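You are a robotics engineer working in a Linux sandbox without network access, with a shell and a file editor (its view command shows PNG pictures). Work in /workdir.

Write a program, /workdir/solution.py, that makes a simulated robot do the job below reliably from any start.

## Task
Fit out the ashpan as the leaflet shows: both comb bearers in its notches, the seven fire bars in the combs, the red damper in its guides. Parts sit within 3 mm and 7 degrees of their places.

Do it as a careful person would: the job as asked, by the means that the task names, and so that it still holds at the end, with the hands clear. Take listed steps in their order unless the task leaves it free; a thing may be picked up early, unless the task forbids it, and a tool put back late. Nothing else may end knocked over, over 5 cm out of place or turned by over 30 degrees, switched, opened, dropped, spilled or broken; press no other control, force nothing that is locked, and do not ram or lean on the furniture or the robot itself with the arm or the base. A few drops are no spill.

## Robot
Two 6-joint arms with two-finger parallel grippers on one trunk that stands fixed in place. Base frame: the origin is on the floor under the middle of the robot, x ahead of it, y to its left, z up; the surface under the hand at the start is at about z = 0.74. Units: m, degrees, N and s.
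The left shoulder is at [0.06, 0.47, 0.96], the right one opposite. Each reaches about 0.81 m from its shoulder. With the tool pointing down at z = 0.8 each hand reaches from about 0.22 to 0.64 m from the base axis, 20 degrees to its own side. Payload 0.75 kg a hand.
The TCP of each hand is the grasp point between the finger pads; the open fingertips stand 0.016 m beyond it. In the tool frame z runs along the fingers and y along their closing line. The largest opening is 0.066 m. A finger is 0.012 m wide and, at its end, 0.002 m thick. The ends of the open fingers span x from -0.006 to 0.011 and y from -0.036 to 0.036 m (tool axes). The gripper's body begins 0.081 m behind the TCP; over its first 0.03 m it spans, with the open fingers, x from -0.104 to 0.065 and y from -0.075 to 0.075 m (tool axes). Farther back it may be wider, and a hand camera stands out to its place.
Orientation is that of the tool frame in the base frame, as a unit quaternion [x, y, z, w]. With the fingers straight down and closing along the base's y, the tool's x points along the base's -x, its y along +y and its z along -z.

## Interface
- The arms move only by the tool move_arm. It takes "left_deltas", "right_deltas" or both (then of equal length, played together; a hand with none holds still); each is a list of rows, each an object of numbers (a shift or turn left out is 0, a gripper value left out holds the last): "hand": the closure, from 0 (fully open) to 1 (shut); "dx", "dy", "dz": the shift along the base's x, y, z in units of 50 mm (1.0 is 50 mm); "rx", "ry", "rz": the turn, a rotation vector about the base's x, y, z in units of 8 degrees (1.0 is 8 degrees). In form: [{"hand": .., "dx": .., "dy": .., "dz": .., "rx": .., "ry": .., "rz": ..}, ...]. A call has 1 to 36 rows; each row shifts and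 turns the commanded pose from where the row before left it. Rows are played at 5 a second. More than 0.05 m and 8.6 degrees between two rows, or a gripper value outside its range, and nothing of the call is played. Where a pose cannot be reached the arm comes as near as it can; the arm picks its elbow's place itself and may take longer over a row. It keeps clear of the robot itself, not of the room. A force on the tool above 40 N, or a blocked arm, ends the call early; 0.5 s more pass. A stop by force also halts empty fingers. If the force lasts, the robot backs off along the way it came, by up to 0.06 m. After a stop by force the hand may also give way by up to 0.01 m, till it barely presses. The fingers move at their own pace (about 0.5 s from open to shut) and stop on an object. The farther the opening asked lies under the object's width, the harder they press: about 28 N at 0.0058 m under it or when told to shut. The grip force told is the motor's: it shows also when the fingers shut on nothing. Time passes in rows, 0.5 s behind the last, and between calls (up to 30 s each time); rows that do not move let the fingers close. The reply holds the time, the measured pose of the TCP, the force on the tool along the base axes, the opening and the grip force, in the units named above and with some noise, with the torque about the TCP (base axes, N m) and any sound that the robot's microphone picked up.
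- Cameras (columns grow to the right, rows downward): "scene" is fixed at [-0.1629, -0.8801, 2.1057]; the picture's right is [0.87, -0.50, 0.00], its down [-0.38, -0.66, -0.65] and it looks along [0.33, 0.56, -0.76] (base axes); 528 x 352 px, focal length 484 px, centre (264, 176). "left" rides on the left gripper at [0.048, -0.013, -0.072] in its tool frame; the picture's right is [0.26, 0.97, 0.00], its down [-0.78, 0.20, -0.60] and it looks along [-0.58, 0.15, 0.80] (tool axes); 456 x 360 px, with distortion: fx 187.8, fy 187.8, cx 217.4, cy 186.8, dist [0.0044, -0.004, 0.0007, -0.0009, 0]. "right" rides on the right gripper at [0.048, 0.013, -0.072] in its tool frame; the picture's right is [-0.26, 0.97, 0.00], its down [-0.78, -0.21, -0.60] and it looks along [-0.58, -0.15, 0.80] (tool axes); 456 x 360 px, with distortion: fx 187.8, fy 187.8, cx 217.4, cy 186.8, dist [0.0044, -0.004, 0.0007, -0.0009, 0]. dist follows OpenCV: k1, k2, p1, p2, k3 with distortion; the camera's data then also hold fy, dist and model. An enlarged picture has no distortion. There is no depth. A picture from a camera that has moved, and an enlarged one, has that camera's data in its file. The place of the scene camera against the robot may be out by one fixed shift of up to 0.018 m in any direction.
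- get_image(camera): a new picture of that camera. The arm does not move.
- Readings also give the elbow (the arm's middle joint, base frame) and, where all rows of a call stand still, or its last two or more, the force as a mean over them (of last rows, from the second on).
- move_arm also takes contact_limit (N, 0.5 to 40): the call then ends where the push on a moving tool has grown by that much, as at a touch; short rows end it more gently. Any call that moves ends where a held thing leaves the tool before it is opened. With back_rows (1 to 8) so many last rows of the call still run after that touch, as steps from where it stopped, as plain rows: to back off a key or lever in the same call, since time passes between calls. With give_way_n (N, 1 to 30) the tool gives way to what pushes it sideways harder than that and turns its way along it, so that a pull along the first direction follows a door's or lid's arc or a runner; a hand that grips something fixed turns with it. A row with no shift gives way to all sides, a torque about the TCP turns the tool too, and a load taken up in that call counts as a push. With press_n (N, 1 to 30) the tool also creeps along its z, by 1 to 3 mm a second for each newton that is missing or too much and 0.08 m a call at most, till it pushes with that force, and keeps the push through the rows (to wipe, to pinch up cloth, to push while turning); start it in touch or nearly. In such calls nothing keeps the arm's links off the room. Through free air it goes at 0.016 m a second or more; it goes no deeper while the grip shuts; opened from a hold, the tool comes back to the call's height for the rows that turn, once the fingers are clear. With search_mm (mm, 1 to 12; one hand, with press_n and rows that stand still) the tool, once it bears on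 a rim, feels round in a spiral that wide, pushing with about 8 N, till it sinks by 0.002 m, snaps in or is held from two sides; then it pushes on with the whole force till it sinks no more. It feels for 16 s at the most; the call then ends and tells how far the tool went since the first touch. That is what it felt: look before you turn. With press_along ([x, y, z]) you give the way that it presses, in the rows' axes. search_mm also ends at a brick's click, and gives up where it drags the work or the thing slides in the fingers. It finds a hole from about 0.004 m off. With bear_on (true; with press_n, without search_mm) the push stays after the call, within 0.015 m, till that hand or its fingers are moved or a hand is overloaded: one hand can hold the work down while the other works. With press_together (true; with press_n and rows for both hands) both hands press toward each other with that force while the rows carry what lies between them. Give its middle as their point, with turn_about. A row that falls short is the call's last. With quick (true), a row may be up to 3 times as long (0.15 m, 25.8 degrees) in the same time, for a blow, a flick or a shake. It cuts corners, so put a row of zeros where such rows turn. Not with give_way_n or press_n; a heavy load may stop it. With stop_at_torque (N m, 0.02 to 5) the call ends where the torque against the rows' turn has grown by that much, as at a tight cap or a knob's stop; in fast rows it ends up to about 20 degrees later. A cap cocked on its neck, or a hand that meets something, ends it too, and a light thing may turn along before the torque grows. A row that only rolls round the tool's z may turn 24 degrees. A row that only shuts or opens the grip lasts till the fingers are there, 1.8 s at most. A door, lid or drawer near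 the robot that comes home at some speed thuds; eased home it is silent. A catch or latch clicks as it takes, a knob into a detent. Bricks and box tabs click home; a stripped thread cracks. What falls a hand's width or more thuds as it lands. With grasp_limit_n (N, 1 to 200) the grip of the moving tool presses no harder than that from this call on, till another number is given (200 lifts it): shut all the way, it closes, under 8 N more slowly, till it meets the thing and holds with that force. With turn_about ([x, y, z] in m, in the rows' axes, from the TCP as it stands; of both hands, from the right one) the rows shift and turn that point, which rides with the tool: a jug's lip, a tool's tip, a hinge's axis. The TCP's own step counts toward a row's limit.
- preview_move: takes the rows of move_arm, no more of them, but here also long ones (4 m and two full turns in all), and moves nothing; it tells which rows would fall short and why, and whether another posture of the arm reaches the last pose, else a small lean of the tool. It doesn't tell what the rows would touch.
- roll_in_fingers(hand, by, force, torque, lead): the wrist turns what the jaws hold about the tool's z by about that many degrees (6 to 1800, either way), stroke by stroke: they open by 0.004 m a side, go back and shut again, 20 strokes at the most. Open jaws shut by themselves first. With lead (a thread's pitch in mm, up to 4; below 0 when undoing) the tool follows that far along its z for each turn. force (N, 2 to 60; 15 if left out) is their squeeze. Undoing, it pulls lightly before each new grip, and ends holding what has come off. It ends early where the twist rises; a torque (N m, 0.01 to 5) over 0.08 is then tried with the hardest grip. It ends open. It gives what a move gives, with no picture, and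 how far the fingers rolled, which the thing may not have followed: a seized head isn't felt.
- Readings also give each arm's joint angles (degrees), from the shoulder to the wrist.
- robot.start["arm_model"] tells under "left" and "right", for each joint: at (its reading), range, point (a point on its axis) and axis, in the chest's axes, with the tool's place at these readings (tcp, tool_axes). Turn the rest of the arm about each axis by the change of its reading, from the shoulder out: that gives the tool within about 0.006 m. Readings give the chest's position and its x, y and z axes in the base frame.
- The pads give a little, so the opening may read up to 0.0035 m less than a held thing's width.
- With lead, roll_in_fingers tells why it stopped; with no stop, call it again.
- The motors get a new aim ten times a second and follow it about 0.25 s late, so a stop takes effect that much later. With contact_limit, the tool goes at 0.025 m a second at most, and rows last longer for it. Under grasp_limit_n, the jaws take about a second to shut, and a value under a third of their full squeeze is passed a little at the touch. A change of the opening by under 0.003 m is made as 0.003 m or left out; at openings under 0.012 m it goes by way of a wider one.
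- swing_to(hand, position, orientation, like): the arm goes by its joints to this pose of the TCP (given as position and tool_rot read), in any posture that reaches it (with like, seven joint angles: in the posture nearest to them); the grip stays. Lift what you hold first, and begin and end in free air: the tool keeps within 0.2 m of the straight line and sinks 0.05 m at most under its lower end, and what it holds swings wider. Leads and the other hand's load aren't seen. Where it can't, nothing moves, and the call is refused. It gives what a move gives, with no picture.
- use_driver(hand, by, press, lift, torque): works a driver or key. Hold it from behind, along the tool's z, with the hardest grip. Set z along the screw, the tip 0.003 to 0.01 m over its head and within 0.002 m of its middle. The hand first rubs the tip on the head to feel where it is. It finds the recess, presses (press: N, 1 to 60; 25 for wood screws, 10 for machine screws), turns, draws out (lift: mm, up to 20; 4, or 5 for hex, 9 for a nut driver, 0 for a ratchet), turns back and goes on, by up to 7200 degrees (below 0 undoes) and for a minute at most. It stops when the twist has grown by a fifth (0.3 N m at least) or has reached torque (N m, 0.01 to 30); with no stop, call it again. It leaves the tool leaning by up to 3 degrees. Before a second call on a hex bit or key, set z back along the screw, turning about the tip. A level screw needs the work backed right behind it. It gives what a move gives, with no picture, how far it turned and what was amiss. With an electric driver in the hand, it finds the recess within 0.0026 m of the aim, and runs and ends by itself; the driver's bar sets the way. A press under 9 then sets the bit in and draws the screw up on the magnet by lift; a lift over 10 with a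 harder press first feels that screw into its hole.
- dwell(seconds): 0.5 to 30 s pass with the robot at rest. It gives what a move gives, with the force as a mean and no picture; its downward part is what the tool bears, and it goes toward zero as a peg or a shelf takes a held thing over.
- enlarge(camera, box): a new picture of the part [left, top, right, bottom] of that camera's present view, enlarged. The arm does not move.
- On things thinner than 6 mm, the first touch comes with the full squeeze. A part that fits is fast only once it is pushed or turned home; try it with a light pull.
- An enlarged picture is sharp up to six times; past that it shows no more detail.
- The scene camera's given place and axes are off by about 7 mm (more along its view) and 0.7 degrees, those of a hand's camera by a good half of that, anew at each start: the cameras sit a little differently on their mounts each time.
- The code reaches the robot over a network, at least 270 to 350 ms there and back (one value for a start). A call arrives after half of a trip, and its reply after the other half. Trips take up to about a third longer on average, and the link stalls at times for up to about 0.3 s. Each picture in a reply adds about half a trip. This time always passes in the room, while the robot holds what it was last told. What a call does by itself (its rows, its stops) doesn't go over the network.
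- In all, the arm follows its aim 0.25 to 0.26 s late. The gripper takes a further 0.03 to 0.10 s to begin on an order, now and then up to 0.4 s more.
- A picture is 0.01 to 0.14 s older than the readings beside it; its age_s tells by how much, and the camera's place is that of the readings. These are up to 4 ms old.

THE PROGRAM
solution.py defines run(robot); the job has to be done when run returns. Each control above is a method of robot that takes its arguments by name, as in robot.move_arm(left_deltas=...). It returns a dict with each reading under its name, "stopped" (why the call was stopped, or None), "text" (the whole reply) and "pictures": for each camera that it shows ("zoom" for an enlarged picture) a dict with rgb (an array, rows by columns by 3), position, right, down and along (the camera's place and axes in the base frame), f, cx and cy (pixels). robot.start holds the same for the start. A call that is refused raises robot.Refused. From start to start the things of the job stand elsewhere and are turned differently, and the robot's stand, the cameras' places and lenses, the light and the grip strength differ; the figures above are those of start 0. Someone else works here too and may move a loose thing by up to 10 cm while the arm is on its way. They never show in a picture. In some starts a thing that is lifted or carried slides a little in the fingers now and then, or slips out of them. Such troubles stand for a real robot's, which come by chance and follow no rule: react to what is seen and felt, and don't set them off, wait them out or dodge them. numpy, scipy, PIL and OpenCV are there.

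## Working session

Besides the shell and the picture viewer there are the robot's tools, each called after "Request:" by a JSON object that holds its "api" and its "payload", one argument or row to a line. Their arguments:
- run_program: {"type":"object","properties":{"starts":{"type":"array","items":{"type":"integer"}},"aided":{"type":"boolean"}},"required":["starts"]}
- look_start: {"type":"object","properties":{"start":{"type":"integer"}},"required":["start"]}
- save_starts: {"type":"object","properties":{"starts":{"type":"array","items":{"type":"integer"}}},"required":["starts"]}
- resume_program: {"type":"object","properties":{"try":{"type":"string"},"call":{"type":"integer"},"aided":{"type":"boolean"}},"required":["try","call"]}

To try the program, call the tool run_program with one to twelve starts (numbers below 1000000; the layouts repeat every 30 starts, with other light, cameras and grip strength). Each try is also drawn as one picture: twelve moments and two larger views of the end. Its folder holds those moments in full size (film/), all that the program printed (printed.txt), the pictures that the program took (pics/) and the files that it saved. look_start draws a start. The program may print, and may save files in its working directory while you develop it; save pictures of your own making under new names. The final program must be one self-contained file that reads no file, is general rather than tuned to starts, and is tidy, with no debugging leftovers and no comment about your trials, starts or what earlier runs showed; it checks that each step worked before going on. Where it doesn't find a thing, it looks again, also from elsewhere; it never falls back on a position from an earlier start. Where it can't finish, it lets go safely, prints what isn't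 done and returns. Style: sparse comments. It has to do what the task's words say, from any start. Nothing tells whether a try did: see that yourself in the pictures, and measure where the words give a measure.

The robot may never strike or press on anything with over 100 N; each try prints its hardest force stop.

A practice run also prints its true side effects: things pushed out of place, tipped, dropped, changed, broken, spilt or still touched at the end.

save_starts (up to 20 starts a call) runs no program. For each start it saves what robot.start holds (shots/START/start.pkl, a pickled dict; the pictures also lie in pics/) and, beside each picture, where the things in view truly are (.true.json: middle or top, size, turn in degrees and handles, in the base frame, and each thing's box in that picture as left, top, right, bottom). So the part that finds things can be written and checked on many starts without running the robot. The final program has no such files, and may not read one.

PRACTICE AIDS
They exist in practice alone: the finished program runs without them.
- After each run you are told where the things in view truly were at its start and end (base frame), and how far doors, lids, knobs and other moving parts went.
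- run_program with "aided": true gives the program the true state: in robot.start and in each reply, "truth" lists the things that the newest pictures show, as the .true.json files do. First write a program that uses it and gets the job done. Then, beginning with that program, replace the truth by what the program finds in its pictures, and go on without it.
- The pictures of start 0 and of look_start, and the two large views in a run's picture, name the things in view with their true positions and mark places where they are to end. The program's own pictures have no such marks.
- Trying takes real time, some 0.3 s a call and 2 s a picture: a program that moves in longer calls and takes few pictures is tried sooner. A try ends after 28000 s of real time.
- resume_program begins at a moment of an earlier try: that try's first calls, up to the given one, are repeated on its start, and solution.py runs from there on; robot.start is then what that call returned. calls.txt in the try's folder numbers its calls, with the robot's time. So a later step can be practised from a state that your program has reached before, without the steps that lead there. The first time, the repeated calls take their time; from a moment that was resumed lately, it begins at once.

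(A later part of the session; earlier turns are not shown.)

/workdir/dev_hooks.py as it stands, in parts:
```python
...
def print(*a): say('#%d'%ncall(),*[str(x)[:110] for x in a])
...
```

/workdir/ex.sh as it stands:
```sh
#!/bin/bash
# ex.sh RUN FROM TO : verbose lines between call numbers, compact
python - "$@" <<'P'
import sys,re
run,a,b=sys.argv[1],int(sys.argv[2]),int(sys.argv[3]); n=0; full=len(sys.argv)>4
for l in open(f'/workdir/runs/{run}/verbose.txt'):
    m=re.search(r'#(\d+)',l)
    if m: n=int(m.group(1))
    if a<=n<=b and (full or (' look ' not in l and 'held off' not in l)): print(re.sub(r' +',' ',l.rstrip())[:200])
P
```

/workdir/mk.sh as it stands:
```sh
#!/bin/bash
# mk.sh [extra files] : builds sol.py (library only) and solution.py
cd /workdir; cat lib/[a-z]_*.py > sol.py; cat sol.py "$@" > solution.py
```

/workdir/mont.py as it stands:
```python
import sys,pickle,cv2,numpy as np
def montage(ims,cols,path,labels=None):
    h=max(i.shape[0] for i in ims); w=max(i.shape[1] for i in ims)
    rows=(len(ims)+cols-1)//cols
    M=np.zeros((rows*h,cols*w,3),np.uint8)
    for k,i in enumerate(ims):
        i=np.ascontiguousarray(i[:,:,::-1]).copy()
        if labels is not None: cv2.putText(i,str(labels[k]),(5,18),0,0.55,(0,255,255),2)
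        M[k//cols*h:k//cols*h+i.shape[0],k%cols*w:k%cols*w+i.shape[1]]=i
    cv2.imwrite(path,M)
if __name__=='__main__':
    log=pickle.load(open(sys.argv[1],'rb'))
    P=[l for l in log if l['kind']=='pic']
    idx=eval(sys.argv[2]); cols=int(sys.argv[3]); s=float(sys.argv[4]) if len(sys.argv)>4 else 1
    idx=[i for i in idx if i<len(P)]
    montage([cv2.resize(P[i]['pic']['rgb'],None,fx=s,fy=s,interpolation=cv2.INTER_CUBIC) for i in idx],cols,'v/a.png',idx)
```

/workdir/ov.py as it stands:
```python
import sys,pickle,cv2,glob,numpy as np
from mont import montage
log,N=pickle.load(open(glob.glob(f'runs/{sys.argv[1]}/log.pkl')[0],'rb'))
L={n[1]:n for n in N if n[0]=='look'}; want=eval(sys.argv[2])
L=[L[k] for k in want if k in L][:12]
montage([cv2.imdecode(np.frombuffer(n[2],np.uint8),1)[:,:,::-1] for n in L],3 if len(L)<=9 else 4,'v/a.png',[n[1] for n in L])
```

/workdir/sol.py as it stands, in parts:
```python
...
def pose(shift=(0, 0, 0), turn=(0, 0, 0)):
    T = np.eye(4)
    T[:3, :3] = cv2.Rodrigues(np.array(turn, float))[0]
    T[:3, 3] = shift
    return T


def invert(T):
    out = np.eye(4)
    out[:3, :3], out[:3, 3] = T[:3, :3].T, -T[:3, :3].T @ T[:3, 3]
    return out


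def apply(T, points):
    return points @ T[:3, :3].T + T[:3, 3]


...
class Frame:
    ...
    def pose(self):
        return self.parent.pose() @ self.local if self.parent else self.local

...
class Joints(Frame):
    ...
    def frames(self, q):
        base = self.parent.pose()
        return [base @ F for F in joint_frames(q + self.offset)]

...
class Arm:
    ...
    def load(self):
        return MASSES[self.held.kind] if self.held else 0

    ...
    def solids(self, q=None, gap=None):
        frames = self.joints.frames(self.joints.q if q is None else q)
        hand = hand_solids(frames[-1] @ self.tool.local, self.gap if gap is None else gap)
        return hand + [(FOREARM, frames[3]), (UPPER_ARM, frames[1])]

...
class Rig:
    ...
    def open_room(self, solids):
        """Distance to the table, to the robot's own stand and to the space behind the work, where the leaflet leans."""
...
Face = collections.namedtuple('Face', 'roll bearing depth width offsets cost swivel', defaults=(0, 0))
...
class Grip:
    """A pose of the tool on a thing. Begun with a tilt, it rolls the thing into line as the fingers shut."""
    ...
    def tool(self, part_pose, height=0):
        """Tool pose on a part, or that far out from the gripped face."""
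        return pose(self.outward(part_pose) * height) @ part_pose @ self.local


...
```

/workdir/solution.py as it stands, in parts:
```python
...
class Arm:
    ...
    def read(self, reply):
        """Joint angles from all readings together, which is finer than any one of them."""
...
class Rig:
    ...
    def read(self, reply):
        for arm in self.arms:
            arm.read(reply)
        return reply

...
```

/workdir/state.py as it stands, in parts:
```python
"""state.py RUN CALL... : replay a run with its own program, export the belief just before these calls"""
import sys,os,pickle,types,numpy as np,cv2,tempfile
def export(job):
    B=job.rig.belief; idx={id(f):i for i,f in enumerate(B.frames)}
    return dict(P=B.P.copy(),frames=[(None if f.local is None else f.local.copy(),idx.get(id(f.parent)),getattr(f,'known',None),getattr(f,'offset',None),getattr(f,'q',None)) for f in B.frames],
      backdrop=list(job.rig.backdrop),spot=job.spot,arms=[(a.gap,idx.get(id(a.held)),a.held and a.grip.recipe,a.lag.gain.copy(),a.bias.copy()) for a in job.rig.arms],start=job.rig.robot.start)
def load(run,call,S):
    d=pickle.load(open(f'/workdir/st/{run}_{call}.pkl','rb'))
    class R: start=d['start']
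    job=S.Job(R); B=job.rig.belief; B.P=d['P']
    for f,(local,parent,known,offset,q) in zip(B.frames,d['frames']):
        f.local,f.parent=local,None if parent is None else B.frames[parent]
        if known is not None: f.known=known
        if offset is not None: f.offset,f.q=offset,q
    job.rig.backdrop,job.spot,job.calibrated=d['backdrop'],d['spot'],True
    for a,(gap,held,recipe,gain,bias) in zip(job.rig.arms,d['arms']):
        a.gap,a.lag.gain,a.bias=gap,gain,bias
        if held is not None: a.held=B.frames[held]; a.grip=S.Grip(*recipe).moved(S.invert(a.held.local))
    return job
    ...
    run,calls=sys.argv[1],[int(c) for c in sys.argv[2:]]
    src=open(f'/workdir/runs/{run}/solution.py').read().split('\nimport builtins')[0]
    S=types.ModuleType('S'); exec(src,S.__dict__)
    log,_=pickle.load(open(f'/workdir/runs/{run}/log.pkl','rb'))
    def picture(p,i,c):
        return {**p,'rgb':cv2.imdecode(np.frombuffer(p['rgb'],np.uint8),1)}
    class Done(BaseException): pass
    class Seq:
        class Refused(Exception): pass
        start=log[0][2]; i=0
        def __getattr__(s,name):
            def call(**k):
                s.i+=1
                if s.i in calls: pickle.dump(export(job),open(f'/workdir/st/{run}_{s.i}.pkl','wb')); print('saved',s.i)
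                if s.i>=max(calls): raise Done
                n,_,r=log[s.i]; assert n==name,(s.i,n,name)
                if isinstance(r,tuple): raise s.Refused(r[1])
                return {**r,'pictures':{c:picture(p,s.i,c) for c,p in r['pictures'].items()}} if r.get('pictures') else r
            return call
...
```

```bash
cd /workdir && python - <<'P'
import pickle,numpy as np
np.set_printoptions(precision=2,suppress=True,linewidth=200)
log,N=pickle.load(open('runs/022_start132/log.pkl','rb'))
for i in list(range(650,657))+list(range(668,675))+list(range(686,697)):
    n,k,r=log[i]
    if n!='move_arm': print(i,n); continue
    rows=k.get('right_deltas') or []
    tot=np.array([[x.get(a,0) for a in ('dx','dy','dz','rx','ry','rz')] for x in rows]).sum(0)*(50,50,50,8,8,8) if rows else None
    print(i,n,len(rows),tot, r['right_joint angles'], r['right_position'], r['stopped'])
print(log[655][2]['text'])
P
```

```text
650 move_arm 0 None [21.2, 31.8, 0.0, 81.1, 50.5, 82.7, -109.3] [0.4328, -0.1607, 0.9409] None
651 move_arm 1 [0 0 0 0 0 0] [21.3, 31.8, 0.0, 81.1, 50.5, 82.8, -109.4] [0.4325, -0.1608, 0.941] None
652 move_arm 21 [ -39.28 -112.78  -53.41  -80.8    30.48  -93.56] [29.0, 17.1, 0.0, 101.6, 2.9, 67.9, 30.2] [0.3929, -0.2747, 0.8871] None
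653 get_image
654 move_arm 1 [0 0 0 0 0 0] [29.0, 17.1, 0.0, 101.6, 2.9, 67.9, 30.3] [0.3926, -0.2749, 0.8871] None
655 move_arm 7 [  8.7   -2.42 -40.1    0.33   0.03  -0.62] [28.9, 20.6, 0.0, 104.1, 2.7, 61.4, 30.2] [0.3948, -0.276, 0.8507] None
656 move_arm 9 [  -6.25 -141.34  172.49    2.5   -17.25   14.41] [8.3, -9.3, 0.0, 109.4, 2.0, 70.6, -4.0] [0.3938, -0.4146, 1.0161] None
668 move_arm 1 [0 0 0 0 0 0] [14.4, 3.1, 0.0, 108.7, 11.4, 67.2, 94.1] [0.399, -0.3452, 0.9488] None
669 move_arm 14 [ -5.61  74.66 -64.18  -8.02   2.84  82.48] [28.4, 17.3, 0.0, 101.7, 3.3, 67.2, 29.5] [0.3955, -0.2764, 0.8849] None
670 get_image
671 move_arm 1 [0 0 0 0 0 0] [28.5, 17.5, 0.0, 101.4, 3.3, 67.6, 29.5] [0.3958, -0.2759, 0.8854] None
672 move_arm 7 [  4.2   -4.7  -41.52  -0.58  -0.07  -1.93] [28.4, 21.7, 0.0, 104.0, 2.9, 60.6, 30.0] [0.3975, -0.2774, 0.8432] None
673 move_arm 1 [0 0 0 0 0 0] [28.4, 21.9, 0.0, 103.7, 2.9, 60.7, 30.0] [0.398, -0.2772, 0.8433] None
674 move_arm 8 [ 5.84 -5.8  74.16  0.85 -6.82  1.15] [28.5, 12.6, 0.0, 103.4, 0.2, 65.0, 30.5] [0.4024, -0.2836, 0.9083] None
686 move_arm 1 [0 0 0 0 0 0] [13.7, 3.8, 0.0, 108.7, 11.9, 67.5, 93.4] [0.399, -0.3486, 0.9446] None
687 move_arm 14 [  1.44  73.5  -64.69  -5.98   2.43  82.74] [27.4, 19.0, 0.0, 100.2, 3.9, 67.3, 28.5] [0.4035, -0.278, 0.8799] None
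688 get_image
689 move_arm 1 [0 0 0 0 0 0] [27.4, 19.1, 0.0, 100.2, 3.9, 67.3, 28.3] [0.4036, -0.2776, 0.8796] None
690 move_arm 6 [ -1.35   1.25 -40.47  -1.51   0.12  -0.96] [28.3, 23.1, 0.0, 102.6, 2.9, 61.4, 30.1] [0.4, -0.2765, 0.8393] None
691 move_arm 4 [ 3.12 -5.82 -0.83  0.15  0.15 -0.29] [27.8, 23.2, 0.0, 102.5, 2.8, 61.5, 29.7] [0.4026, -0.2795, 0.8392] None
692 move_arm 4 [-0.07 -0.16 -0.81 -0.03  0.14 -0.16] [27.7, 23.1, 0.0, 103.0, 3.1, 61.1, 29.4] [0.4011, -0.2807, 0.8375] None
693 move_arm 4 [ -0.77  -0.44 -20.84   0.02   0.15   0.09] [27.7, 24.0, 0.0, 103.2, 3.5, 59.5, 28.9] [0.4024, -0.2781, 0.8301] None
694 move_arm 1 [0 0 0 0 0 0] [27.8, 24.1, 0.0, 103.1, 3.4, 59.4, 28.9] [0.4029, -0.2778, 0.83] None
695 move_arm 7 [ 6.7  -4.82 81.74  1.25 -6.81  0.61] [27.8, 15.7, 0.0, 103.0, 0.7, 63.6, 29.9] [0.407, -0.2844, 0.8891] None
696 move_arm 8 [ -12.99 -133.24  117.6     1.38  -10.68   13.94] [7.8, -7.8, 0.0, 108.3, 2.5, 70.5, -4.1] [0.4003, -0.4149, 1.0133] None
time: 1197.9
left_position: [0.4008, 0.4087, 1.0143]
left_tool_rot: [0.084, 0.995, -0.006, 0.047]
left_contact_force: [2.1, 0.5, -0.2]
left_torque: [0.03, 0.03, -0.02]
left_finger_gap: 0.0402
left_grasp_force: 0.1
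left_joint angles: [10.1, -5.2, 0.0, 105.0, 0.2, 74.9, 0.3]
left_elbow: [0.091, 0.4639, 1.264]
right_position: [0.3948, -0.276, 0.8507]
right_tool_rot: [0.024, 0.998, -0.009, -0.056]
right_contact_force: [-2.3, -1.0, 0.0]
right_torque: [-0.04, 0.06, -0.03]
right_finger_gap: 0.0154
right_grasp_force: 0.1
right_joint angles: [28.9, 20.6, 0.0, 104.1, 2.7, 61.4, 30.2]
right_elbow: [0.201, -0.392, 1.22]
right joints allow a turn about the tool's z of: [140.0, -200.0]
chest position: [-0.0001, 0.0, 0.9599]
chest axes: [[1.0, 0.0, 0.0], [0.0, 1.0, 0.0], [0.0, 0.0, 1.0]]
```

```bash
cd /workdir && python - <<'P'
s=open('state.py').read()
s=s.replace("""    src=open(f'/workdir/runs/{run}/solution.py').read().split('\\nimport builtins')[0]
    S=types.ModuleType('S'); exec(src,S.__dict__)
""","""    src=open(f'/workdir/runs/{run}/solution.py').read().split('\\nimport pickle, time, traceback')[0]
    d=f'/tmp/replay/{run}'; os.makedirs(d,exist_ok=True); os.chdir(d)
    S=types.ModuleType('S'); exec(src,S.__dict__); S.NOTES=[]; S.keep=lambda *a:None
    np.set_printoptions(precision=2,suppress=True,linewidth=200)
""")
s=s.replace("""        start=log[0][2]; i=0
""","""        start=log[0][2]; i=0
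        @property
        def log(s): return log[:s.i+1]
""")
s=s.replace("print('saved',s.i)","print('saved',s.i,flush=True)")
open('state.py','w').write(s)
P
(time python state.py 022_start132 100 110 150 160 400 420 500 570 590 652 691 > /tmp/r132.txt 2>&1) 2>&1 | grep real &
(time python state.py 022_start25 285 290 319 325 366 420 436 450 480 > /tmp/r25.txt 2>&1) 2>&1 | grep real; wait; tail -5 /tmp/r132.txt /tmp/r25.txt
```

```text
real	2m2.099s
real	2m46.289stail: option used in invalid context -- 5
```

```bash
cd /workdir && tail -n 4 /tmp/r132.txt; tail -n 4 /tmp/r25.txt; python - <<'P'
import pickle,numpy as np
np.set_printoptions(precision=2,suppress=True,linewidth=200)
for c in (100,110,150,160,400,420,500,570,590,652,691):
    try: d=pickle.load(open(f'st/022_start132_{c}.pkl','rb'))
    except Exception as e: print(c,e); continue
    g=np.degrees(d['arms'][1][3]); print(c,'const',g[:,0],'give',g[:,1],'band',g[:,2])
log,N=pickle.load(open('runs/022_start132/log.pkl','rb'))
print(log[413][2]['stopped'])
P
```

```text
  File "/workdir/state.py", line 38, in call
    if s.i in calls: pickle.dump(export(job),open(f'/workdir/st/{run}_{s.i}.pkl','wb')); print('saved',s.i,flush=True)
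                     ~~~~~~~~~~~^^^^^^^^^^^^^^^^^^^^^^^^^^^^^^^^^^^^^^^^^^^^^^^^^^^^^^^
_pickle.PicklingError: Can't pickle <class 'S.Face'>: import of module 'S' failed
  File "/workdir/state.py", line 38, in call
    if s.i in calls: pickle.dump(export(job),open(f'/workdir/st/{run}_{s.i}.pkl','wb')); print('saved',s.i,flush=True)
                     ~~~~~~~~~~~^^^^^^^^^^^^^^^^^^^^^^^^^^^^^^^^^^^^^^^^^^^^^^^^^^^^^^^
_pickle.PicklingError: Can't pickle <class 'S.Face'>: import of module 'S' failed
100 const [-0.04 -0.15  0.05  0.04 -0.02  0.02] give [ 0.   -0.13 -0.11 -0.86 -0.56  0.  ] band [0.34 0.58 0.48 0.12 0.1  0.32]
110 const [-0.07 -0.15  0.03  0.05 -0.04  0.01] give [ 0.   -0.13 -0.11 -0.87 -0.55  0.  ] band [0.34 0.58 0.46 0.12 0.11 0.33]
150 const [ 0.01  0.07 -0.06  0.   -0.07 -0.01] give [ 0.   -0.13 -0.12 -0.82 -0.59  0.  ] band [0.34 0.72 0.42 0.14 0.06 0.33]
160 const [-0.    0.   -0.03 -0.   -0.04 -0.01] give [ 0.   -0.13 -0.11 -0.8  -0.56  0.  ] band [0.34 0.62 0.42 0.13 0.05 0.35]
400 const [ 0.02  0.17  0.08 -0.03 -0.03  0.04] give [ 0.   -0.15 -0.12 -0.75 -0.51  0.  ] band [0.39 0.8  0.47 0.11 0.09 0.37]
420 const [ 0.02  0.17  0.08 -0.03 -0.03  0.04] give [ 0.   -0.15 -0.12 -0.75 -0.51  0.  ] band [0.39 0.8  0.47 0.11 0.09 0.37]
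500 Ran out of input
570 [Errno 2] No such file or directory: 'st/022_start132_570.pkl'
590 [Errno 2] No such file or directory: 'st/022_start132_590.pkl'
652 [Errno 2] No such file or directory: 'st/022_start132_652.pkl'
691 [Errno 2] No such file or directory: 'st/022_start132_691.pkl'
stopped in row 5 (left hand): the held thing left the tool; the commanded pose is now the measured one
```

```bash
cd /workdir && python - <<'P'
s=open('state.py').read()
s=s.replace("a.held and a.grip.recipe,","a.held and tuple(tuple(v) if isinstance(v,tuple) else v for v in a.grip.recipe),")
s=s.replace("a.grip=S.Grip(*recipe)","a.grip=S.Grip(recipe[0],S.Face(*recipe[1]),*recipe[2:])")
open('state.py','w').write(s)
P
(time python state.py 022_start132 500 570 590 620 640 652 655 672 690 691 692 693 > /tmp/r132.txt 2>&1) 2>&1 | grep real &
(time python state.py 022_start25 285 290 319 325 366 420 436 450 480 > /tmp/r25.txt 2>&1) 2>&1 | grep real; wait; tail -n 3 /tmp/r132.txt; tail -n 3 /tmp/r25.txt;  python - <<'P'
import pickle,numpy as np
np.set_printoptions(precision=2,suppress=True,linewidth=200)
for c in (500,570,590,620,640,652,655,672,690,691,692,693):
    try: d=pickle.load(open(f'st/022_start132_{c}.pkl','rb'))
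    except Exception as e: print(c,e); continue
    g=np.degrees(d['arms'][1][3]); print(c,'const',g[:,0],'give',g[:,1],'band',g[:,2])
P
```

```text
real	3m2.946s
real	3m19.818s
saved 691
saved 692
saved 693
saved 450
#456 Looking again: a move was stopped: stopped in row 13 (right hand): the held thing left the tool; the commanded pose is now th
saved 480
500 const [ 0.07 -0.19  0.19  0.01 -0.12  0.08] give [ 0.   -0.14 -0.12 -0.85 -0.5   0.  ] band [0.38 0.66 0.45 0.12 0.1  0.37]
570 const [ 0.4   0.85  0.83 -0.01 -0.35  0.07] give [ 0.   -0.13 -0.14 -0.9  -0.31  0.  ] band [0.49 0.86 0.74 0.13 0.17 0.34]
590 const [ 0.2   0.9   0.85 -0.01 -0.44  0.06] give [ 0.   -0.13 -0.14 -0.89 -0.3   0.  ] band [0.52 0.76 0.77 0.13 0.2  0.32]
620 const [-0.12  0.96  0.91 -0.02 -0.57  0.06] give [ 0.   -0.12 -0.13 -0.88 -0.31  0.  ] band [0.47 0.49 0.84 0.14 0.2  0.32]
640 const [ 0.01  0.99  0.95 -0.07 -0.57  0.11] give [ 0.   -0.13 -0.14 -0.85 -0.34  0.  ] band [0.48 0.44 0.81 0.14 0.21 0.31]
652 const [ 0.01  0.99  0.95 -0.07 -0.57  0.11] give [ 0.   -0.13 -0.14 -0.85 -0.34  0.  ] band [0.48 0.44 0.81 0.14 0.21 0.31]
655 const [-0.06  1.1   0.91 -0.04 -0.54  0.14] give [ 0.   -0.13 -0.14 -0.87 -0.33  0.  ] band [0.45 0.4  0.81 0.12 0.21 0.34]
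672 const [-0.3   2.04  0.67  0.03 -0.49  0.16] give [ 0.   -0.13 -0.13 -0.85 -0.32  0.  ] band [0.46 0.57 0.72 0.12 0.24 0.33]
690 const [-0.53  2.81  0.42  0.11 -0.47  0.19] give [ 0.   -0.13 -0.13 -0.84 -0.3   0.  ] band [0.46 0.61 0.59 0.12 0.28 0.35]
691 const [-0.61  2.91  0.38  0.15 -0.44  0.17] give [ 0.   -0.13 -0.13 -0.83 -0.3   0.  ] band [0.43 0.65 0.6  0.13 0.28 0.36]
692 const [-0.64  3.02  0.34  0.19 -0.42  0.18] give [ 0.   -0.13 -0.13 -0.81 -0.3   0.  ] band [0.44 0.68 0.61 0.15 0.29 0.34]
693 const [-0.64  3.12  0.31  0.23 -0.4   0.16] give [ 0.   -0.13 -0.13 -0.8  -0.31  0.  ] band [0.44 0.71 0.62 0.17 0.29 0.34]
```

```bash
cd /workdir && ./ex.sh 022_start132 500 612
```

```text
 held [-0.61 0.28 -1.83 4.04 0.43 -0.05] doubt [0.23 0.11 0.22 0.31 0.17 0.11]
 to seat [-0.72 0.31 0.14 0.15 0.2 -0.12]
 #502 gap l 17.3 -> 17.3 0.1 t 915.4
 #503 reach l z 128.8 miss [-0.48 0.76 0.91] F [ 0.5 -3. -1.6] gap 17.3
 #504 gap l 40.0 -> 40.5 0.1 t 918.8
 SEATED fire bar 6 [-0.25 0.52 -0.01 1.18 -0.03 -0.31] doubt [0.19 0.16 0.21 0.33 0.18 0.15]
!! DRAG #506 bar9 left [445. 337. 744.] [-77. -0. -61.] at [-20. -4. -13.] by [-54. 98. 0.]
 #508 gap l 30.0 -> 30.5 0.1 t 930.9
 #511 gap l 0.0 -> 0.0 17.8 t 939.3
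 #512 reach l z 34.2 miss [-4.35 1.19 -5.08] F [-2.5 0.8 1.2] gap 0.0
 #513 reach l z 15.2 miss [ 2.07 -0.41 9.57] F [-11.5 3.6 24.5] gap 0.0
 #514 reach l z 15.2 miss [10.19 -7.58 9.91] F [ 3.4 -4.8 10.4] gap 0.0
 #515 reach l z 15.2 miss [ 16.23 -12.01 9.47] F [ 5.3 -6.3 18.4] gap 0.0
 #516 reach l z 15.2 miss [ 5.54 -3.76 1.81] F [ 2.7 -2.8 11.7] gap 0.0
 #517 reach l z 17.0 miss [0.02 0.13 0.07] F [-0.7 0.1 3.7] gap 0.0
 #518 reach l z 77.1 miss [-0.67 -0.22 -0.78] F [-0.3 -0.6 -2.5] gap 0.0
BACK_OFF #518 left
BACK_OFF #518 right
 #519 gap l 66.0 -> 65.9 0.1 t 957.6
 review pan0:nan rac1:0.75 rac2:nan bea3:nan bea4:nan bar5:nan bar6:nan bar7:nan bar8:nan bar10:nan bar11:nan dam12:nan
 adopt 1500 bar9 [419. 401. 744.] [ 82. -0. 118.]
 review bar9:0.67
 searched; missing [] cpu 182 mem 474
 stock bar9 [420. 402. 743.] [ 81. -0. 118.]
TAKE #529 bar9 left r-82 o0 l15 gap 39 [420. 402. 743.] [ 81. -0. 118.]
 #530 gap l 39.0 -> 38.9 0.0 t 979.8
 #533 reach l z 36.3 miss [ 0.66 1.52 -0.11] F [-0.1 -0.7 1.5] gap 38.9
 #534 reach l z 36.3 miss [ 0.45 0.34 -0.51] F [ 0.1 0.6 -1.2] gap 38.9
 #535 reach l z 16.3 miss [0.82 0.11 2.13] F [-4.2 2.3 4.1] gap 39.2
 #536 reach l z 16.3 miss [0.92 0.23 2.12] F [ 1.9 -0.2 11.6] gap 39.2
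 #537 reach l z 16.3 miss [0.83 0.17 2.13] F [-1.4 0.4 12.1] gap 39.2
 #538 gap l 0.0 -> 27.5 25.1 t 992.0
 #539 reach l z 78.4 miss [ 1.36 0.11 -1.41] F [ 0.6 -0.6 -5.4] gap 27.5
 held [ 0.23 -0.14 -0.06 -1.85 1.89 -0.05] doubt [0.28 0.49 0.16 1.13 0.12 0.39]
PASS_ON #540 left
 held [-0.02 -0.27 -0.76 -0.81 1.29 -0.25] doubt [0.29 0.48 0.13 0.98 0.11 0.41]
TAKE #542 bar9 right r0 o-28 l28 gap 24 [344. 8. 916.] [ 40. 1. -30.]
 #543 gap r 30.0 -> 30.0 0.0 t 1003.9
 #546 gap r 24.0 -> 24.0 0.1 t 1009.0
 #547 reach r z 207.9 miss [ 0.23 -0.07 -1.77] F [-2.9 -2.5 0.5] gap 24.0
 #548 reach r z 193.0 miss [-0. 1.11 1.12] F [-3.1 -2.8 -0.8] gap 24.0
 #549 reach r z 193.5 miss [0.03 1.64 1.25] F [ 1.4 1.9 -2.2] gap 24.0
 #550 reach r z 193.9 miss [-0.94 0.93 -0.47] F [2.6 2.7 0. ] gap 24.0
 #551 gap r 0.0 -> 11.3 25.1 t 1016.6
 #552 gap l 33.5 -> 33.5 0.0 t 1017.9
 #553 reach l z 236.2 miss [ 0.09 -0.04 -0.29] F [-0.4 -0.2 -2. ] gap 33.5
 held [ 2.18 -0.06 0.67 0.63 0.45 0.18] doubt [0.85 0.19 0.89 1.72 0.97 0.19]
PUT #554 fire bar 7 right
 watch (array([-0.05, 0.79, -0.61]), np.float64(0.32))
 swing found [np.float64(0.93), np.float64(0.83)]
 held [ 0.49 0.29 3.13 5.66 -14.35 0.38] doubt [0.18 0.13 0.22 0.31 0.16 0.11]
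 to seat [ 3.91 1.2 46.78 5.03 -14.81 0.57]
 #560 reach r z 73.6 miss [-0.9 -1.76 7.39] F [ 0.6 1.9 -0.1] gap 11.3
 held [ 1.48 0.2 2.24 5.45 -14.91 0.51] doubt [0.19 0.12 0.26 0.32 0.17 0.1 ]
 to seat [ 3.65 1.43 15.82 1.08 -3.37 0.23]
 #563 reach r z 74.6 miss [-3.29 -4.88 3.87] F [ 0.3 0.4 -1.1] gap 11.3
 held [ 0.91 0.18 2.89 5.31 -14.85 0.51] doubt [0.19 0.12 0.24 0.32 0.17 0.1 ]
 to seat [ 5.1 4.36 14.41 1.96 -3.87 0.39]
 #566 reach r z 73.9 miss [-5.14 -6.35 3.4 ] F [0.1 0.6 1.3] gap 11.3
 held [ 0.48 0.21 3.15 5. -13.48 0.47] doubt [0.19 0.12 0.24 0.31 0.18 0.1 ]
 to seat [ 6.73 5.48 13.8 2.72 -3.6 0.63]
 #569 reach r z 73.7 miss [-7.63 -4.44 2.46] F [-0.1 -0.9 3.3] gap 11.3
 held [ 0.05 0.2 3.6 4.82 -15.52 0.97] doubt [0.22 0.12 0.25 0.34 0.19 0.1 ]
 to seat [ 9.68 2.93 11.01 3.02 -7.49 1.81]
 #572 reach r z 61.9 miss [-7.36 -4.64 14.21] F [4.2 1.2 6.1] gap 11.3
!! #572 Looking again: something is in the way of the bar
BACK_OFF #572 left
BACK_OFF #572 right
 #573 reach r z 136.1 miss [-12.41 2.22 11.3 ] F [ 0.7 0.8 -5.1] gap 11.3
 #575 gap l 66.0 -> 65.6 0.0 t 1060.5
 review pan0:0.72 rac1:0.62 rac2:0.57 bea3:0.60 bea4:0.69 bar5:0.84 bar6:0.91 bar7:0.88 bar8:0.85 bar9:0.72 bar10:0.88 bar11:0.86 dam12:nan
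 searched; missing [] cpu 187 mem 474
 stock pan0 [367. -10. 765.] [ -0. 0. -80.] bar9 [365. -57. 905.] [ 6. -32. -78.]
PASS_ON #588 right
 held [ 0.08 0.31 3.4 4.72 -15.71 0.61] doubt [0.41 0.15 0.66 0.39 0.67 0.16]
TAKE #590 bar9 left r0 o-28 l28 gap 24 [393. -8. 915.] [ 1. -10. -89.]
 #591 gap l 30.0 -> 29.7 0.0 t 1086.2
!! #593 Looking again: a bar is not where it was expected
BACK_OFF #593 left
BACK_OFF #593 right
 #595 gap l 66.0 -> 65.6 0.1 t 1096.8
 review pan0:0.71 rac1:0.63 rac2:0.55 bea3:0.61 bea4:0.69 bar5:0.83 bar6:0.91 bar7:0.87 bar8:0.85 bar9:0.80 bar10:0.87 bar11:0.85 dam12:nan
 searched; missing [] cpu 189 mem 474
 stock pan0 [367. -10. 765.] [ -0. 0. -80.] bar9 [364. -59. 906.] [ -2. -34. -79.]
PASS_ON #608 right
 held [ -0.34 0.53 3.53 -2.19 -16.79 -0.23] doubt [0.43 0.13 0.77 2.17 0.77 0.12]
TAKE #610 bar9 left r0 o-28 l28 gap 24 [395. -10. 913.] [ 2. -8. -90.]
 #611 gap l 30.0 -> 29.7 0.0 t 1126.4
```

```bash
cd /workdir && python - <<'P'
import pickle,numpy as np
np.set_printoptions(precision=2,suppress=True,linewidth=200)
log,N=pickle.load(open('runs/022_start132/log.pkl','rb'))
for i in range(555,576):
    n,k,r=log[i]
    if n!='move_arm': continue
    rows=k.get('right_deltas') or []
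    tot=np.array([[x.get(a,0) for a in ('dx','dy','dz','rx','ry','rz')] for x in rows]).sum(0)*(50,50,50,8,8,8) if rows else None
    print(i,n,len(rows),tot, r['right_joint angles'], r['right_position'], r['stopped'])
    print('     ',[l for l in r['text'].split('\n') if not l.startswith(('left_','right_','chest','time'))], [k for k in r if not k.startswith(('left_','right_','chest'))])
import collections,glob,re
c=collections.Counter()
for f in glob.glob('runs/02[12]*/log.pkl'):
    log,N=pickle.load(open(f,'rb'))
    for n,k,r in log:
        if isinstance(r,dict):
            for l in r['text'].split('\n'):
                if not l.startswith(('left_','right_','chest','time')): c[re.sub(r'-?[\d.]+','#',l)[:200]]+=1
for l,n in c.most_common(30): print(n,l)
P
```

```text
555 move_arm 0 None [44.6, 24.3, 0.0, 93.9, 54.9, 44.9, 35.1] [0.3556, -0.0169, 0.9286] None
      ["left joints allow a turn about the tool's z of: [170.0, -170.0]"] ['stopped', 'text', 'time', "left joints allow a turn about the tool's z of", 'pictures']
556 move_arm 32 [ -20.31  -42.85  -79.43  -61.67 -110.04  182.32] [64.4, 24.6, 0.0, 101.4, -34.9, 40.8, -97.6] [0.335, -0.0682, 0.8565] None
      ["right joints allow a turn about the tool's z of: [270.0, -70.0]"] ['stopped', 'text', 'time', "right joints allow a turn about the tool's z of", 'pictures']
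557 move_arm 0 None [64.4, 24.7, 0.0, 101.3, -34.9, 40.8, -97.6] [0.3354, -0.0676, 0.8563] None
      ["left joints allow a turn about the tool's z of: [90.0, -250.0]"] ['stopped', 'text', 'time', "left joints allow a turn about the tool's z of", 'pictures']
560 move_arm 6 [ -8.5   -5.   -48.92   6.9  -11.92  -0.51] [67.8, 27.8, 0.0, 110.7, -68.2, 32.2, -60.4] [0.3306, -0.069, 0.82] None
      ["right hand out of reach, approached as far as the arm can: row 4 (row 4: the arm would meet the robot's body; short by 0.005 m and 2.0 degrees)", "right joints allow a turn about the tool's z of: [230.0, -110.0]"] ['stopped', 'text', 'time', 'right hand out of reach, approached as far as the arm can', "right joints allow a turn about the tool's z of", 'pictures']
563 move_arm 3 [-1.14 -2.55 -3.42 -0.82 -0.37 -0.08] [67.9, 27.9, 0.0, 110.8, -66.9, 32.7, -62.1] [0.3287, -0.072, 0.8172] None
      ["right joints allow a turn about the tool's z of: [230.0, -110.0]"] ['stopped', 'text', 'time', "right joints allow a turn about the tool's z of", 'pictures']
566 move_arm 4 [-2.06 -1.3  -4.39 -0.61  0.28  0.17] [67.9, 27.9, 0.0, 110.4, -63.9, 33.1, -65.6] [0.3269, -0.0735, 0.8162] None
      ["right joints allow a turn about the tool's z of: [0.0, 0.0]"] ['stopped', 'text', 'time', "right joints allow a turn about the tool's z of", 'pictures']
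569 move_arm 4 [-2.41 -0.48 -3.98 -0.87  1.61  0.35] [67.7, 28.0, 0.0, 109.6, -59.7, 32.8, -70.4] [0.3244, -0.0718, 0.8152] None
      ["right joints allow a turn about the tool's z of: [240.0, -100.0]"] ['stopped', 'text', 'time', "right joints allow a turn about the tool's z of", 'pictures']
572 move_arm 4 [ -1.86  -2.2  -15.25  -0.36  -1.88  -0.47] [67.6, 28.0, 0.0, 109.3, -58.5, 33.0, -72.6] [0.3243, -0.0719, 0.8152] None
      ["right hand out of reach, approached as far as the arm can: row 1 (row 1: the arm would meet the robot's body; short by 0.005 m and 2.0 degrees)", "right joints allow a turn about the tool's z of: [0.0, 0.0]"] ['stopped', 'text', 'time', 'right hand out of reach, approached as far as the arm can', "right joints allow a turn about the tool's z of", 'pictures']
573 move_arm 8 [-0.55  8.46 97.1  -2.34  4.89  2.63] [66.8, 20.1, 0.0, 101.6, -31.8, 46.0, -104.4] [0.3143, -0.0697, 0.8872] None
      ["right joints allow a turn about the tool's z of: [280.0, -70.0]"] ['stopped', 'text', 'time', "right joints allow a turn about the tool's z of", 'pictures']
574 move_arm 28 [  76.96 -348.49  124.62   40.65   24.82 -173.5 ] [9.1, -9.8, 0.0, 108.2, 2.1, 70.7, -3.9] [0.3963, -0.4087, 1.0257] None
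      ["right joints allow a turn about the tool's z of: [170.0, -170.0]"] ['stopped', 'text', 'time', "right joints allow a turn about the tool's z of", 'pictures']
575 move_arm 0 None [9.1, -9.8, 0.0, 108.3, 2.1, 70.7, -3.8] [0.3962, -0.4088, 1.0256] None
      ["left joints allow a turn about the tool's z of: [90.0, -250.0]"] ['stopped', 'text', 'time', "left joints allow a turn about the tool's z of", 'pictures']
1814 left joints allow a turn about the tool's z of: [#, #]
1643 right joints allow a turn about the tool's z of: [#, #]
1639 taken
1287 # times; it has an f, cx and cy of its own
8 stopped in row # (left hand): the held thing left the tool; the commanded pose is now the measured one
5 stopped in row # (right hand): the held thing left the tool; the commanded pose is now the measured one
2 heard: thud
2 right hand out of reach, approached as far as the arm can: row # (row #: the arm would meet the robot's body; short by # m and # degrees)
```

```bash
cd /workdir && ./mk.sh dev_hooks.py devlog.py; python - <<'P'
import pickle,numpy as np, sol as S, state
np.set_printoptions(precision=3,suppress=True,linewidth=200)
job=state.load('022_start132',570,S); rig=job.rig; arm=rig.arms[1]
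print(np.degrees(arm.joints.q), arm.tool.pose())
for i,(s,T) in enumerate(arm.solids()):
    for p in s.pieces:
        v=S.apply(T,p); print(i,v.min(0),v.max(0))
print(rig.open_room(arm.solids()[:5]))
F=arm.joints.frames(arm.joints.q)
print([f[:3,3] for f in F])
P
grep -h "would meet\|out of reach" -r runs/*/calls.txt | head; python - <<'P'
import glob,pickle,re
for f in sorted(glob.glob('/workdir/runs/*/log.pkl')):
    try: log=pickle.load(open(f,'rb'))
    except Exception as e: continue
    if isinstance(log,tuple): log=log[0]
    for i,e in enumerate(log):
        try: n,k,r=e
        except Exception: break
        if isinstance(r,dict) and 'out of reach' in r.get('text',''):
            l=[l for l in r['text'].split('\n') if 'out of reach' in l][0]; side=l.split()[0]
            print(f.split('/')[-2],i,l[-110:],r[side+'_joint angles'],r[side+'_position'])
P
```

```text
[ 67.734  27.883 109.686 -59.638  32.836 -70.36 ] [[ 0.798  0.198  0.569  0.341]
 [ 0.139 -0.98   0.145 -0.082]
 [ 0.586 -0.036 -0.809  0.816]
 [ 0.     0.     0.     1.   ]]
0 [ 0.3   -0.079  0.803] [ 0.355 -0.055  0.856]
1 [ 0.308 -0.118  0.802] [ 0.358 -0.084  0.854]
2 [ 0.266 -0.085  0.827] [ 0.337 -0.041  0.896]
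3 [ 0.278 -0.141  0.826] [ 0.347 -0.095  0.894]
4 [ 0.24  -0.176  0.863] [ 0.332 -0.016  0.926]
4 [ 0.3   -0.117  0.888] [ 0.362 -0.058  0.941]
4 [ 0.152 -0.146  0.827] [ 0.27  -0.075  0.933]
4 [ 0.183 -0.148  0.888] [ 0.307 -0.065  1.017]
5 [ 0.106 -0.346  0.952] [ 0.266 -0.083  1.245]
6 [ 0.032 -0.523  0.903] [ 0.192 -0.267  1.256]
0.0030627486433960627
[array([ 0.077, -0.478,  0.961]), array([ 0.077, -0.478,  0.961]), array([ 0.151, -0.301,  1.199]), array([ 0.151, -0.301,  1.199]), array([ 0.227, -0.112,  0.979]), array([ 0.227, -0.112,  0.979]), array([ 0.341, -0.082,  0.817])]
020_start13 583 far as the arm can: row 4 (row 4: joint 2 at its end (1 is at the shoulder); short by 0.008 m and 3.0 degrees) [37.4, 68.8, 0.0, 22.7, 11.1, 99.5, 34.0] [0.4846, -0.0982, 0.8124]
020_start13 848 reach, approached as far as the arm can: row 1 (row 1: the arm is stretched; short by 0.006 m and 1.0 degrees) [32.3, 58.0, 0.0, 17.2, 13.8, 99.9, 116.5] [0.535, -0.1141, 0.952]
020_start13 849 reach, approached as far as the arm can: row 1 (row 1: the arm is stretched; short by 0.028 m and 7.0 degrees) [32.3, 58.1, 0.0, 16.5, 13.9, 100.1, 116.7] [0.5354, -0.1137, 0.9547]
020_start13 852 reach, approached as far as the arm can: row 6 (row 6: the arm is stretched; short by 0.004 m and 6.0 degrees) [30.6, 59.5, 0.0, 13.5, 17.1, 103.1, 149.6] [0.5363, -0.1227, 0.9572]
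020_start13 855 far as the arm can: row 5 (row 5: joint 6 at its end (1 is at the shoulder); short by 0.006 m and 7.0 degrees) [26.0, 50.5, 0.0, 33.6, 22.9, 89.4, 174.5] [0.5551, -0.1422, 0.9526]
020_start13 858 far as the arm can: row 1 (row 1: joint 6 at its end (1 is at the shoulder); short by 0.011 m and 8.0 degrees) [26.0, 50.3, 0.0, 33.8, 22.9, 89.3, 175.1] [0.5549, -0.1428, 0.9536]
020_start13 861 far as the arm can: row 1 (row 1: joint 6 at its end (1 is at the shoulder); short by 0.045 m and 6.0 degrees) [25.9, 50.3, 0.0, 33.8, 22.9, 89.4, 175.2] [0.5547, -0.1429, 0.954]
020_start13 864 far as the arm can: row 1 (row 1: joint 6 at its end (1 is at the shoulder); short by 0.034 m and 8.0 degrees) [25.9, 50.2, 0.0, 34.3, 23.1, 88.9, 175.2] [0.555, -0.1421, 0.9527]
020_start13 867 far as the arm can: row 1 (row 1: joint 6 at its end (1 is at the shoulder); short by 0.022 m and 8.0 degrees) [25.8, 50.1, 0.0, 34.6, 23.3, 88.6, 175.2] [0.5554, -0.1424, 0.9521]
020_start13 870 far as the arm can: row 1 (row 1: joint 6 at its end (1 is at the shoulder); short by 0.011 m and 8.0 degrees) [25.6, 49.5, 0.0, 36.2, 23.4, 87.5, 175.1] [0.556, -0.1437, 0.9506]
020_start13 874 far as the arm can: row 4 (row 4: joint 6 at its end (1 is at the shoulder); short by 0.007 m and 7.0 degrees) [25.8, 50.9, 0.0, 31.0, 18.7, 93.3, 174.8] [0.5567, -0.1588, 0.9561]
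020_start13 877 far as the arm can: row 1 (row 1: joint 6 at its end (1 is at the shoulder); short by 0.011 m and 8.0 degrees) [25.8, 50.8, 0.0, 31.6, 18.7, 92.9, 175.2] [0.5564, -0.159, 0.9542]
020_start13 881 far as the arm can: row 2 (row 2: joint 6 at its end (1 is at the shoulder); short by 0.007 m and 4.0 degrees) [24.9, 49.2, 0.0, 33.5, 21.6, 94.5, 174.9] [0.5477, -0.1629, 0.963]
020_start13 882 reach, approached as far as the arm can: row 5 (row 5: the arm is stretched; short by 0.001 m and 3.0 degrees) [25.3, 58.1, 0.0, 15.2, 19.8, 111.5, 146.5] [0.5334, -0.1763, 0.9651]
020_start13 885 reach, approached as far as the arm can: row 1 (row 1: the arm is stretched; short by 0.007 m and 7.0 degrees) [25.3, 58.6, 0.0, 14.5, 19.8, 111.7, 145.4] [0.5338, -0.176, 0.9645]
020_start13 886 reach, approached as far as the arm can: row 1 (row 1: the arm is stretched; short by 0.002 m and 4.0 degrees) [25.3, 58.4, 0.0, 18.5, 20.0, 111.0, 141.3] [0.5288, -0.1776, 0.9476]
020_start13 889 reach, approached as far as the arm can: row 1 (row 1: the arm is stretched; short by 0.003 m and 3.0 degrees) [25.3, 58.9, 0.0, 14.3, 19.5, 113.5, 136.1] [0.5297, -0.1802, 0.9628]
020_start13 919 reach, approached as far as the arm can: row 2 (row 2: the arm is stretched; short by 0.015 m and 6.0 degrees) [26.1, 58.8, 0.0, 16.4, 19.2, 111.5, 140.0] [0.528, -0.1723, 0.9529]
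020_start13 927 reach, approached as far as the arm can: row 1 (row 1: the arm is stretched; short by 0.018 m and 7.0 degrees) [26.2, 60.0, 0.0, 14.6, 19.7, 112.1, 142.2] [0.528, -0.1701, 0.9499]
020_start13 928 reach, approached as far as the arm can: row 1 (row 1: the arm is stretched; short by 0.027 m and 7.0 degrees) [26.4, 61.0, 0.0, 13.1, 19.4, 112.5, 142.3] [0.5287, -0.1685, 0.9468]
020_start13 935 far as the arm can: row 3 (row 3: joint 6 at its end (1 is at the shoulder); short by 0.004 m and 5.0 degrees) [33.6, 39.4, 0.0, 51.0, 11.4, 86.4, -175.0] [0.4943, -0.1339, 0.9566]
020_start13 952 r as the arm can: row 16 (row 16: joint 6 at its end (1 is at the shoulder); short by 0.001 m and 6.0 degrees) [56.5, 23.4, 0.0, 71.6, -1.1, 94.2, -174.7] [0.3064, -0.1048, 0.9883]
020_start13 959 far as the arm can: row 4 (row 4: joint 6 at its end (1 is at the shoulder); short by 0.009 m and 7.0 degrees) [12.6, 2.6, 0.0, 107.3, 8.6, 85.0, 175.1] [0.3507, -0.3744, 0.964]
020_start13 962 far as the arm can: row 1 (row 1: joint 6 at its end (1 is at the shoulder); short by 0.002 m and 8.0 degrees) [12.1, 2.6, 0.0, 107.4, 9.0, 84.9, 175.1] [0.3513, -0.3757, 0.9639]
020_start13 966 far as the arm can: row 9 (row 9: joint 6 at its end (1 is at the shoulder); short by 0.005 m and 8.0 degrees) [20.1, 1.4, 0.0, 107.7, 2.7, 83.7, 175.1] [0.344, -0.3557, 0.9656]
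020_start13 971 far as the arm can: row 1 (row 1: joint 6 at its end (1 is at the shoulder); short by 0.004 m and 4.0 degrees) [-33.3, 8.6, 0.0, 97.4, -0.9, 92.0, -175.0] [0.334, -0.654, 0.975]
022_start132 560 ed as far as the arm can: row 4 (row 4: the arm would meet the robot's body; short by 0.005 m and 2.0 degrees) [67.8, 27.8, 0.0, 110.7, -68.2, 32.2, -60.4] [0.3306, -0.069, 0.82]
022_start132 572 ed as far as the arm can: row 1 (row 1: the arm would meet the robot's body; short by 0.005 m and 2.0 degrees) [67.6, 28.0, 0.0, 109.3, -58.5, 33.0, -72.6] [0.3243, -0.0719, 0.8152]
```

```bash
cd /workdir && ./ex.sh 022_start18 420 427 1; ./ex.sh 022_start121 525 532 1; python - <<'P'
import pickle,numpy as np, sol as S
np.set_printoptions(precision=2,suppress=True,linewidth=200)
for run,cs in (('022_start18',(421,425,426,430,431)),('022_start121',(526,530,531,535,536))):
    log,N=pickle.load(open(f'runs/{run}/log.pkl','rb'))
    for n in N:
        if n[0]=='look' and n[1] in cs:
            pan=n[3][0][1]; d=n[3][12][1]
            T=S.invert(pan)@d
            print(run,n[1],T[:3,3]/S.MM,S.Rotation.from_matrix(T[:3,:3]).as_euler('xyz',degrees=True))
P
python ov.py 022_start18 "[421,425,426]"; cp v/a.png v/b.png;  python ov.py 022_start121 "[526,530,531]"
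```

```text
 #420 look lz pan0:0.78 bea4:0.60 bar9:0.89 bar10:0.91 bar11:0.94 bar7:0.99 bar8:0.80 bar5:0.84 rac2:0.50 bar6:0.95 dam12:0.65
 #421 look r pan0:0.89 bea4:0.80 bar9:0.69 bea3:0.59 bar11:0.52 bar7:0.99 bar8:0.97 bar5:0.96 bar6:0.92 dam12:0.79
 held [ 0.22 0.16 0.42 -0.31 -0.37 -0.1 ] doubt [0.17 0.13 0.35 0.21 0.32 0.18]
 to seat [ 0.1 0.08 0.8 0.25 0.81 -0.3 ]
 #422 gap r 12.5 -> 12.2 0.1 t 778.9
 #423 reach r z 134.4 miss [ 0.5 -0.21 -0.75] F [ 0.8 0.5 -2.1] gap 12.2
 #424 gap r 40.0 -> 40.3 0.0 t 782.1
 #425 look lz pan0:0.78 bea4:0.59 bar9:0.92 bar10:0.89 bar11:0.93 bar7:0.95 bar8:0.83 bar5:0.84 rac2:0.61 bar6:0.93 dam12:0.73
 #426 look r pan0:0.77 bea4:0.57 bar9:0.81 bea3:0.64 bar10:0.68 bar11:0.79 bar7:0.82 bar8:0.92 bar5:0.94 rac2:0.66 bar6:0.89 rac1:0.55 dam12:0.60
!! #426 Looking again: damper does not sit right
BACK_OFF #426 left
BACK_OFF #426 right
 #525 look rz pan0:0.72 bea3:0.37 bea4:0.56 bar7:0.52 bar9:0.82 bar11:0.86 bar5:0.72 bar6:0.83 rac2:0.62 rac1:0.60 dam12:0.75
 #526 look l pan0:0.81 bea4:0.56 bar8:0.84 bar10:0.94 bar9:0.74 bar7:0.95 bar11:0.78 dam12:0.82
 held [ 0. -0.11 -3.34 0.87 -0.72 0.37] doubt [0.29 0.14 0.33 0.15 0.31 0.17]
 to seat [ 0.07 -0.34 0.67 -0.73 0.23 -0.08]
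 #527 gap l 12.5 -> 12.4 0.1 t 968.8
 #528 reach l z 139.2 miss [ 0.47 -0.19 -1.75] F [ 0.3 -0.5 -1.1] gap 12.4
 #529 gap l 40.0 -> 40.3 0.1 t 971.9
 #530 look rz pan0:0.75 bea3:0.40 bea4:0.53 bar8:0.88 bar10:0.85 bar7:0.75 bar9:0.86 bar11:0.84 bar5:0.76 bar6:0.83 rac2:0.62 rac1:0.64 dam12:0.81
 #531 look l pan0:0.79 bea3:0.36 bea4:0.51 bar8:0.92 bar10:0.93 bar7:0.94 bar9:0.62 bar11:0.60 bar5:0.69 bar6:0.78 rac2:0.55 dam12:0.57
!! #531 Looking again: damper does not sit right
BACK_OFF #531 left
BACK_OFF #531 right
022_start18 421 [  0.58 -93.37  72.6 ] [ 0.25  0.81 -0.3 ]
022_start18 425 [  1.08 -94.39  70.7 ] [ 0.13  0.68 -0.73]
022_start18 426 [  1.14 -95.9   69.65] [ 0.79  0.26 -0.21]
022_start18 430 [  0.44 -95.81  69.36] [ 1.53  0.11 -0.29]
022_start18 431 [  0.38 -96.36  69.17] [ 0.97  0.19 -0.38]
022_start18 431 [  0.33 -93.76  71.  ] [ 0.5   0.06 -0.15]
022_start121 526 [ -0.2  -93.39  72.47] [ -0.73   0.23 179.92]
022_start121 530 [  0.09 -93.63  71.05] [  -1.1    -0.4  -179.88]
022_start121 531 [  1.23 -96.38  73.29] [ -1.72   0.25 179.42]
022_start121 535 [  0.98 -94.09  72.06] [ -0.62   0.02 179.15]
022_start121 536 [  1.26 -94.2   70.79] [ -0.19  -0.94 179.01]
022_start121 536 [  0.14 -93.45  72.51] [ -0.06  -0.59 179.47]
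```

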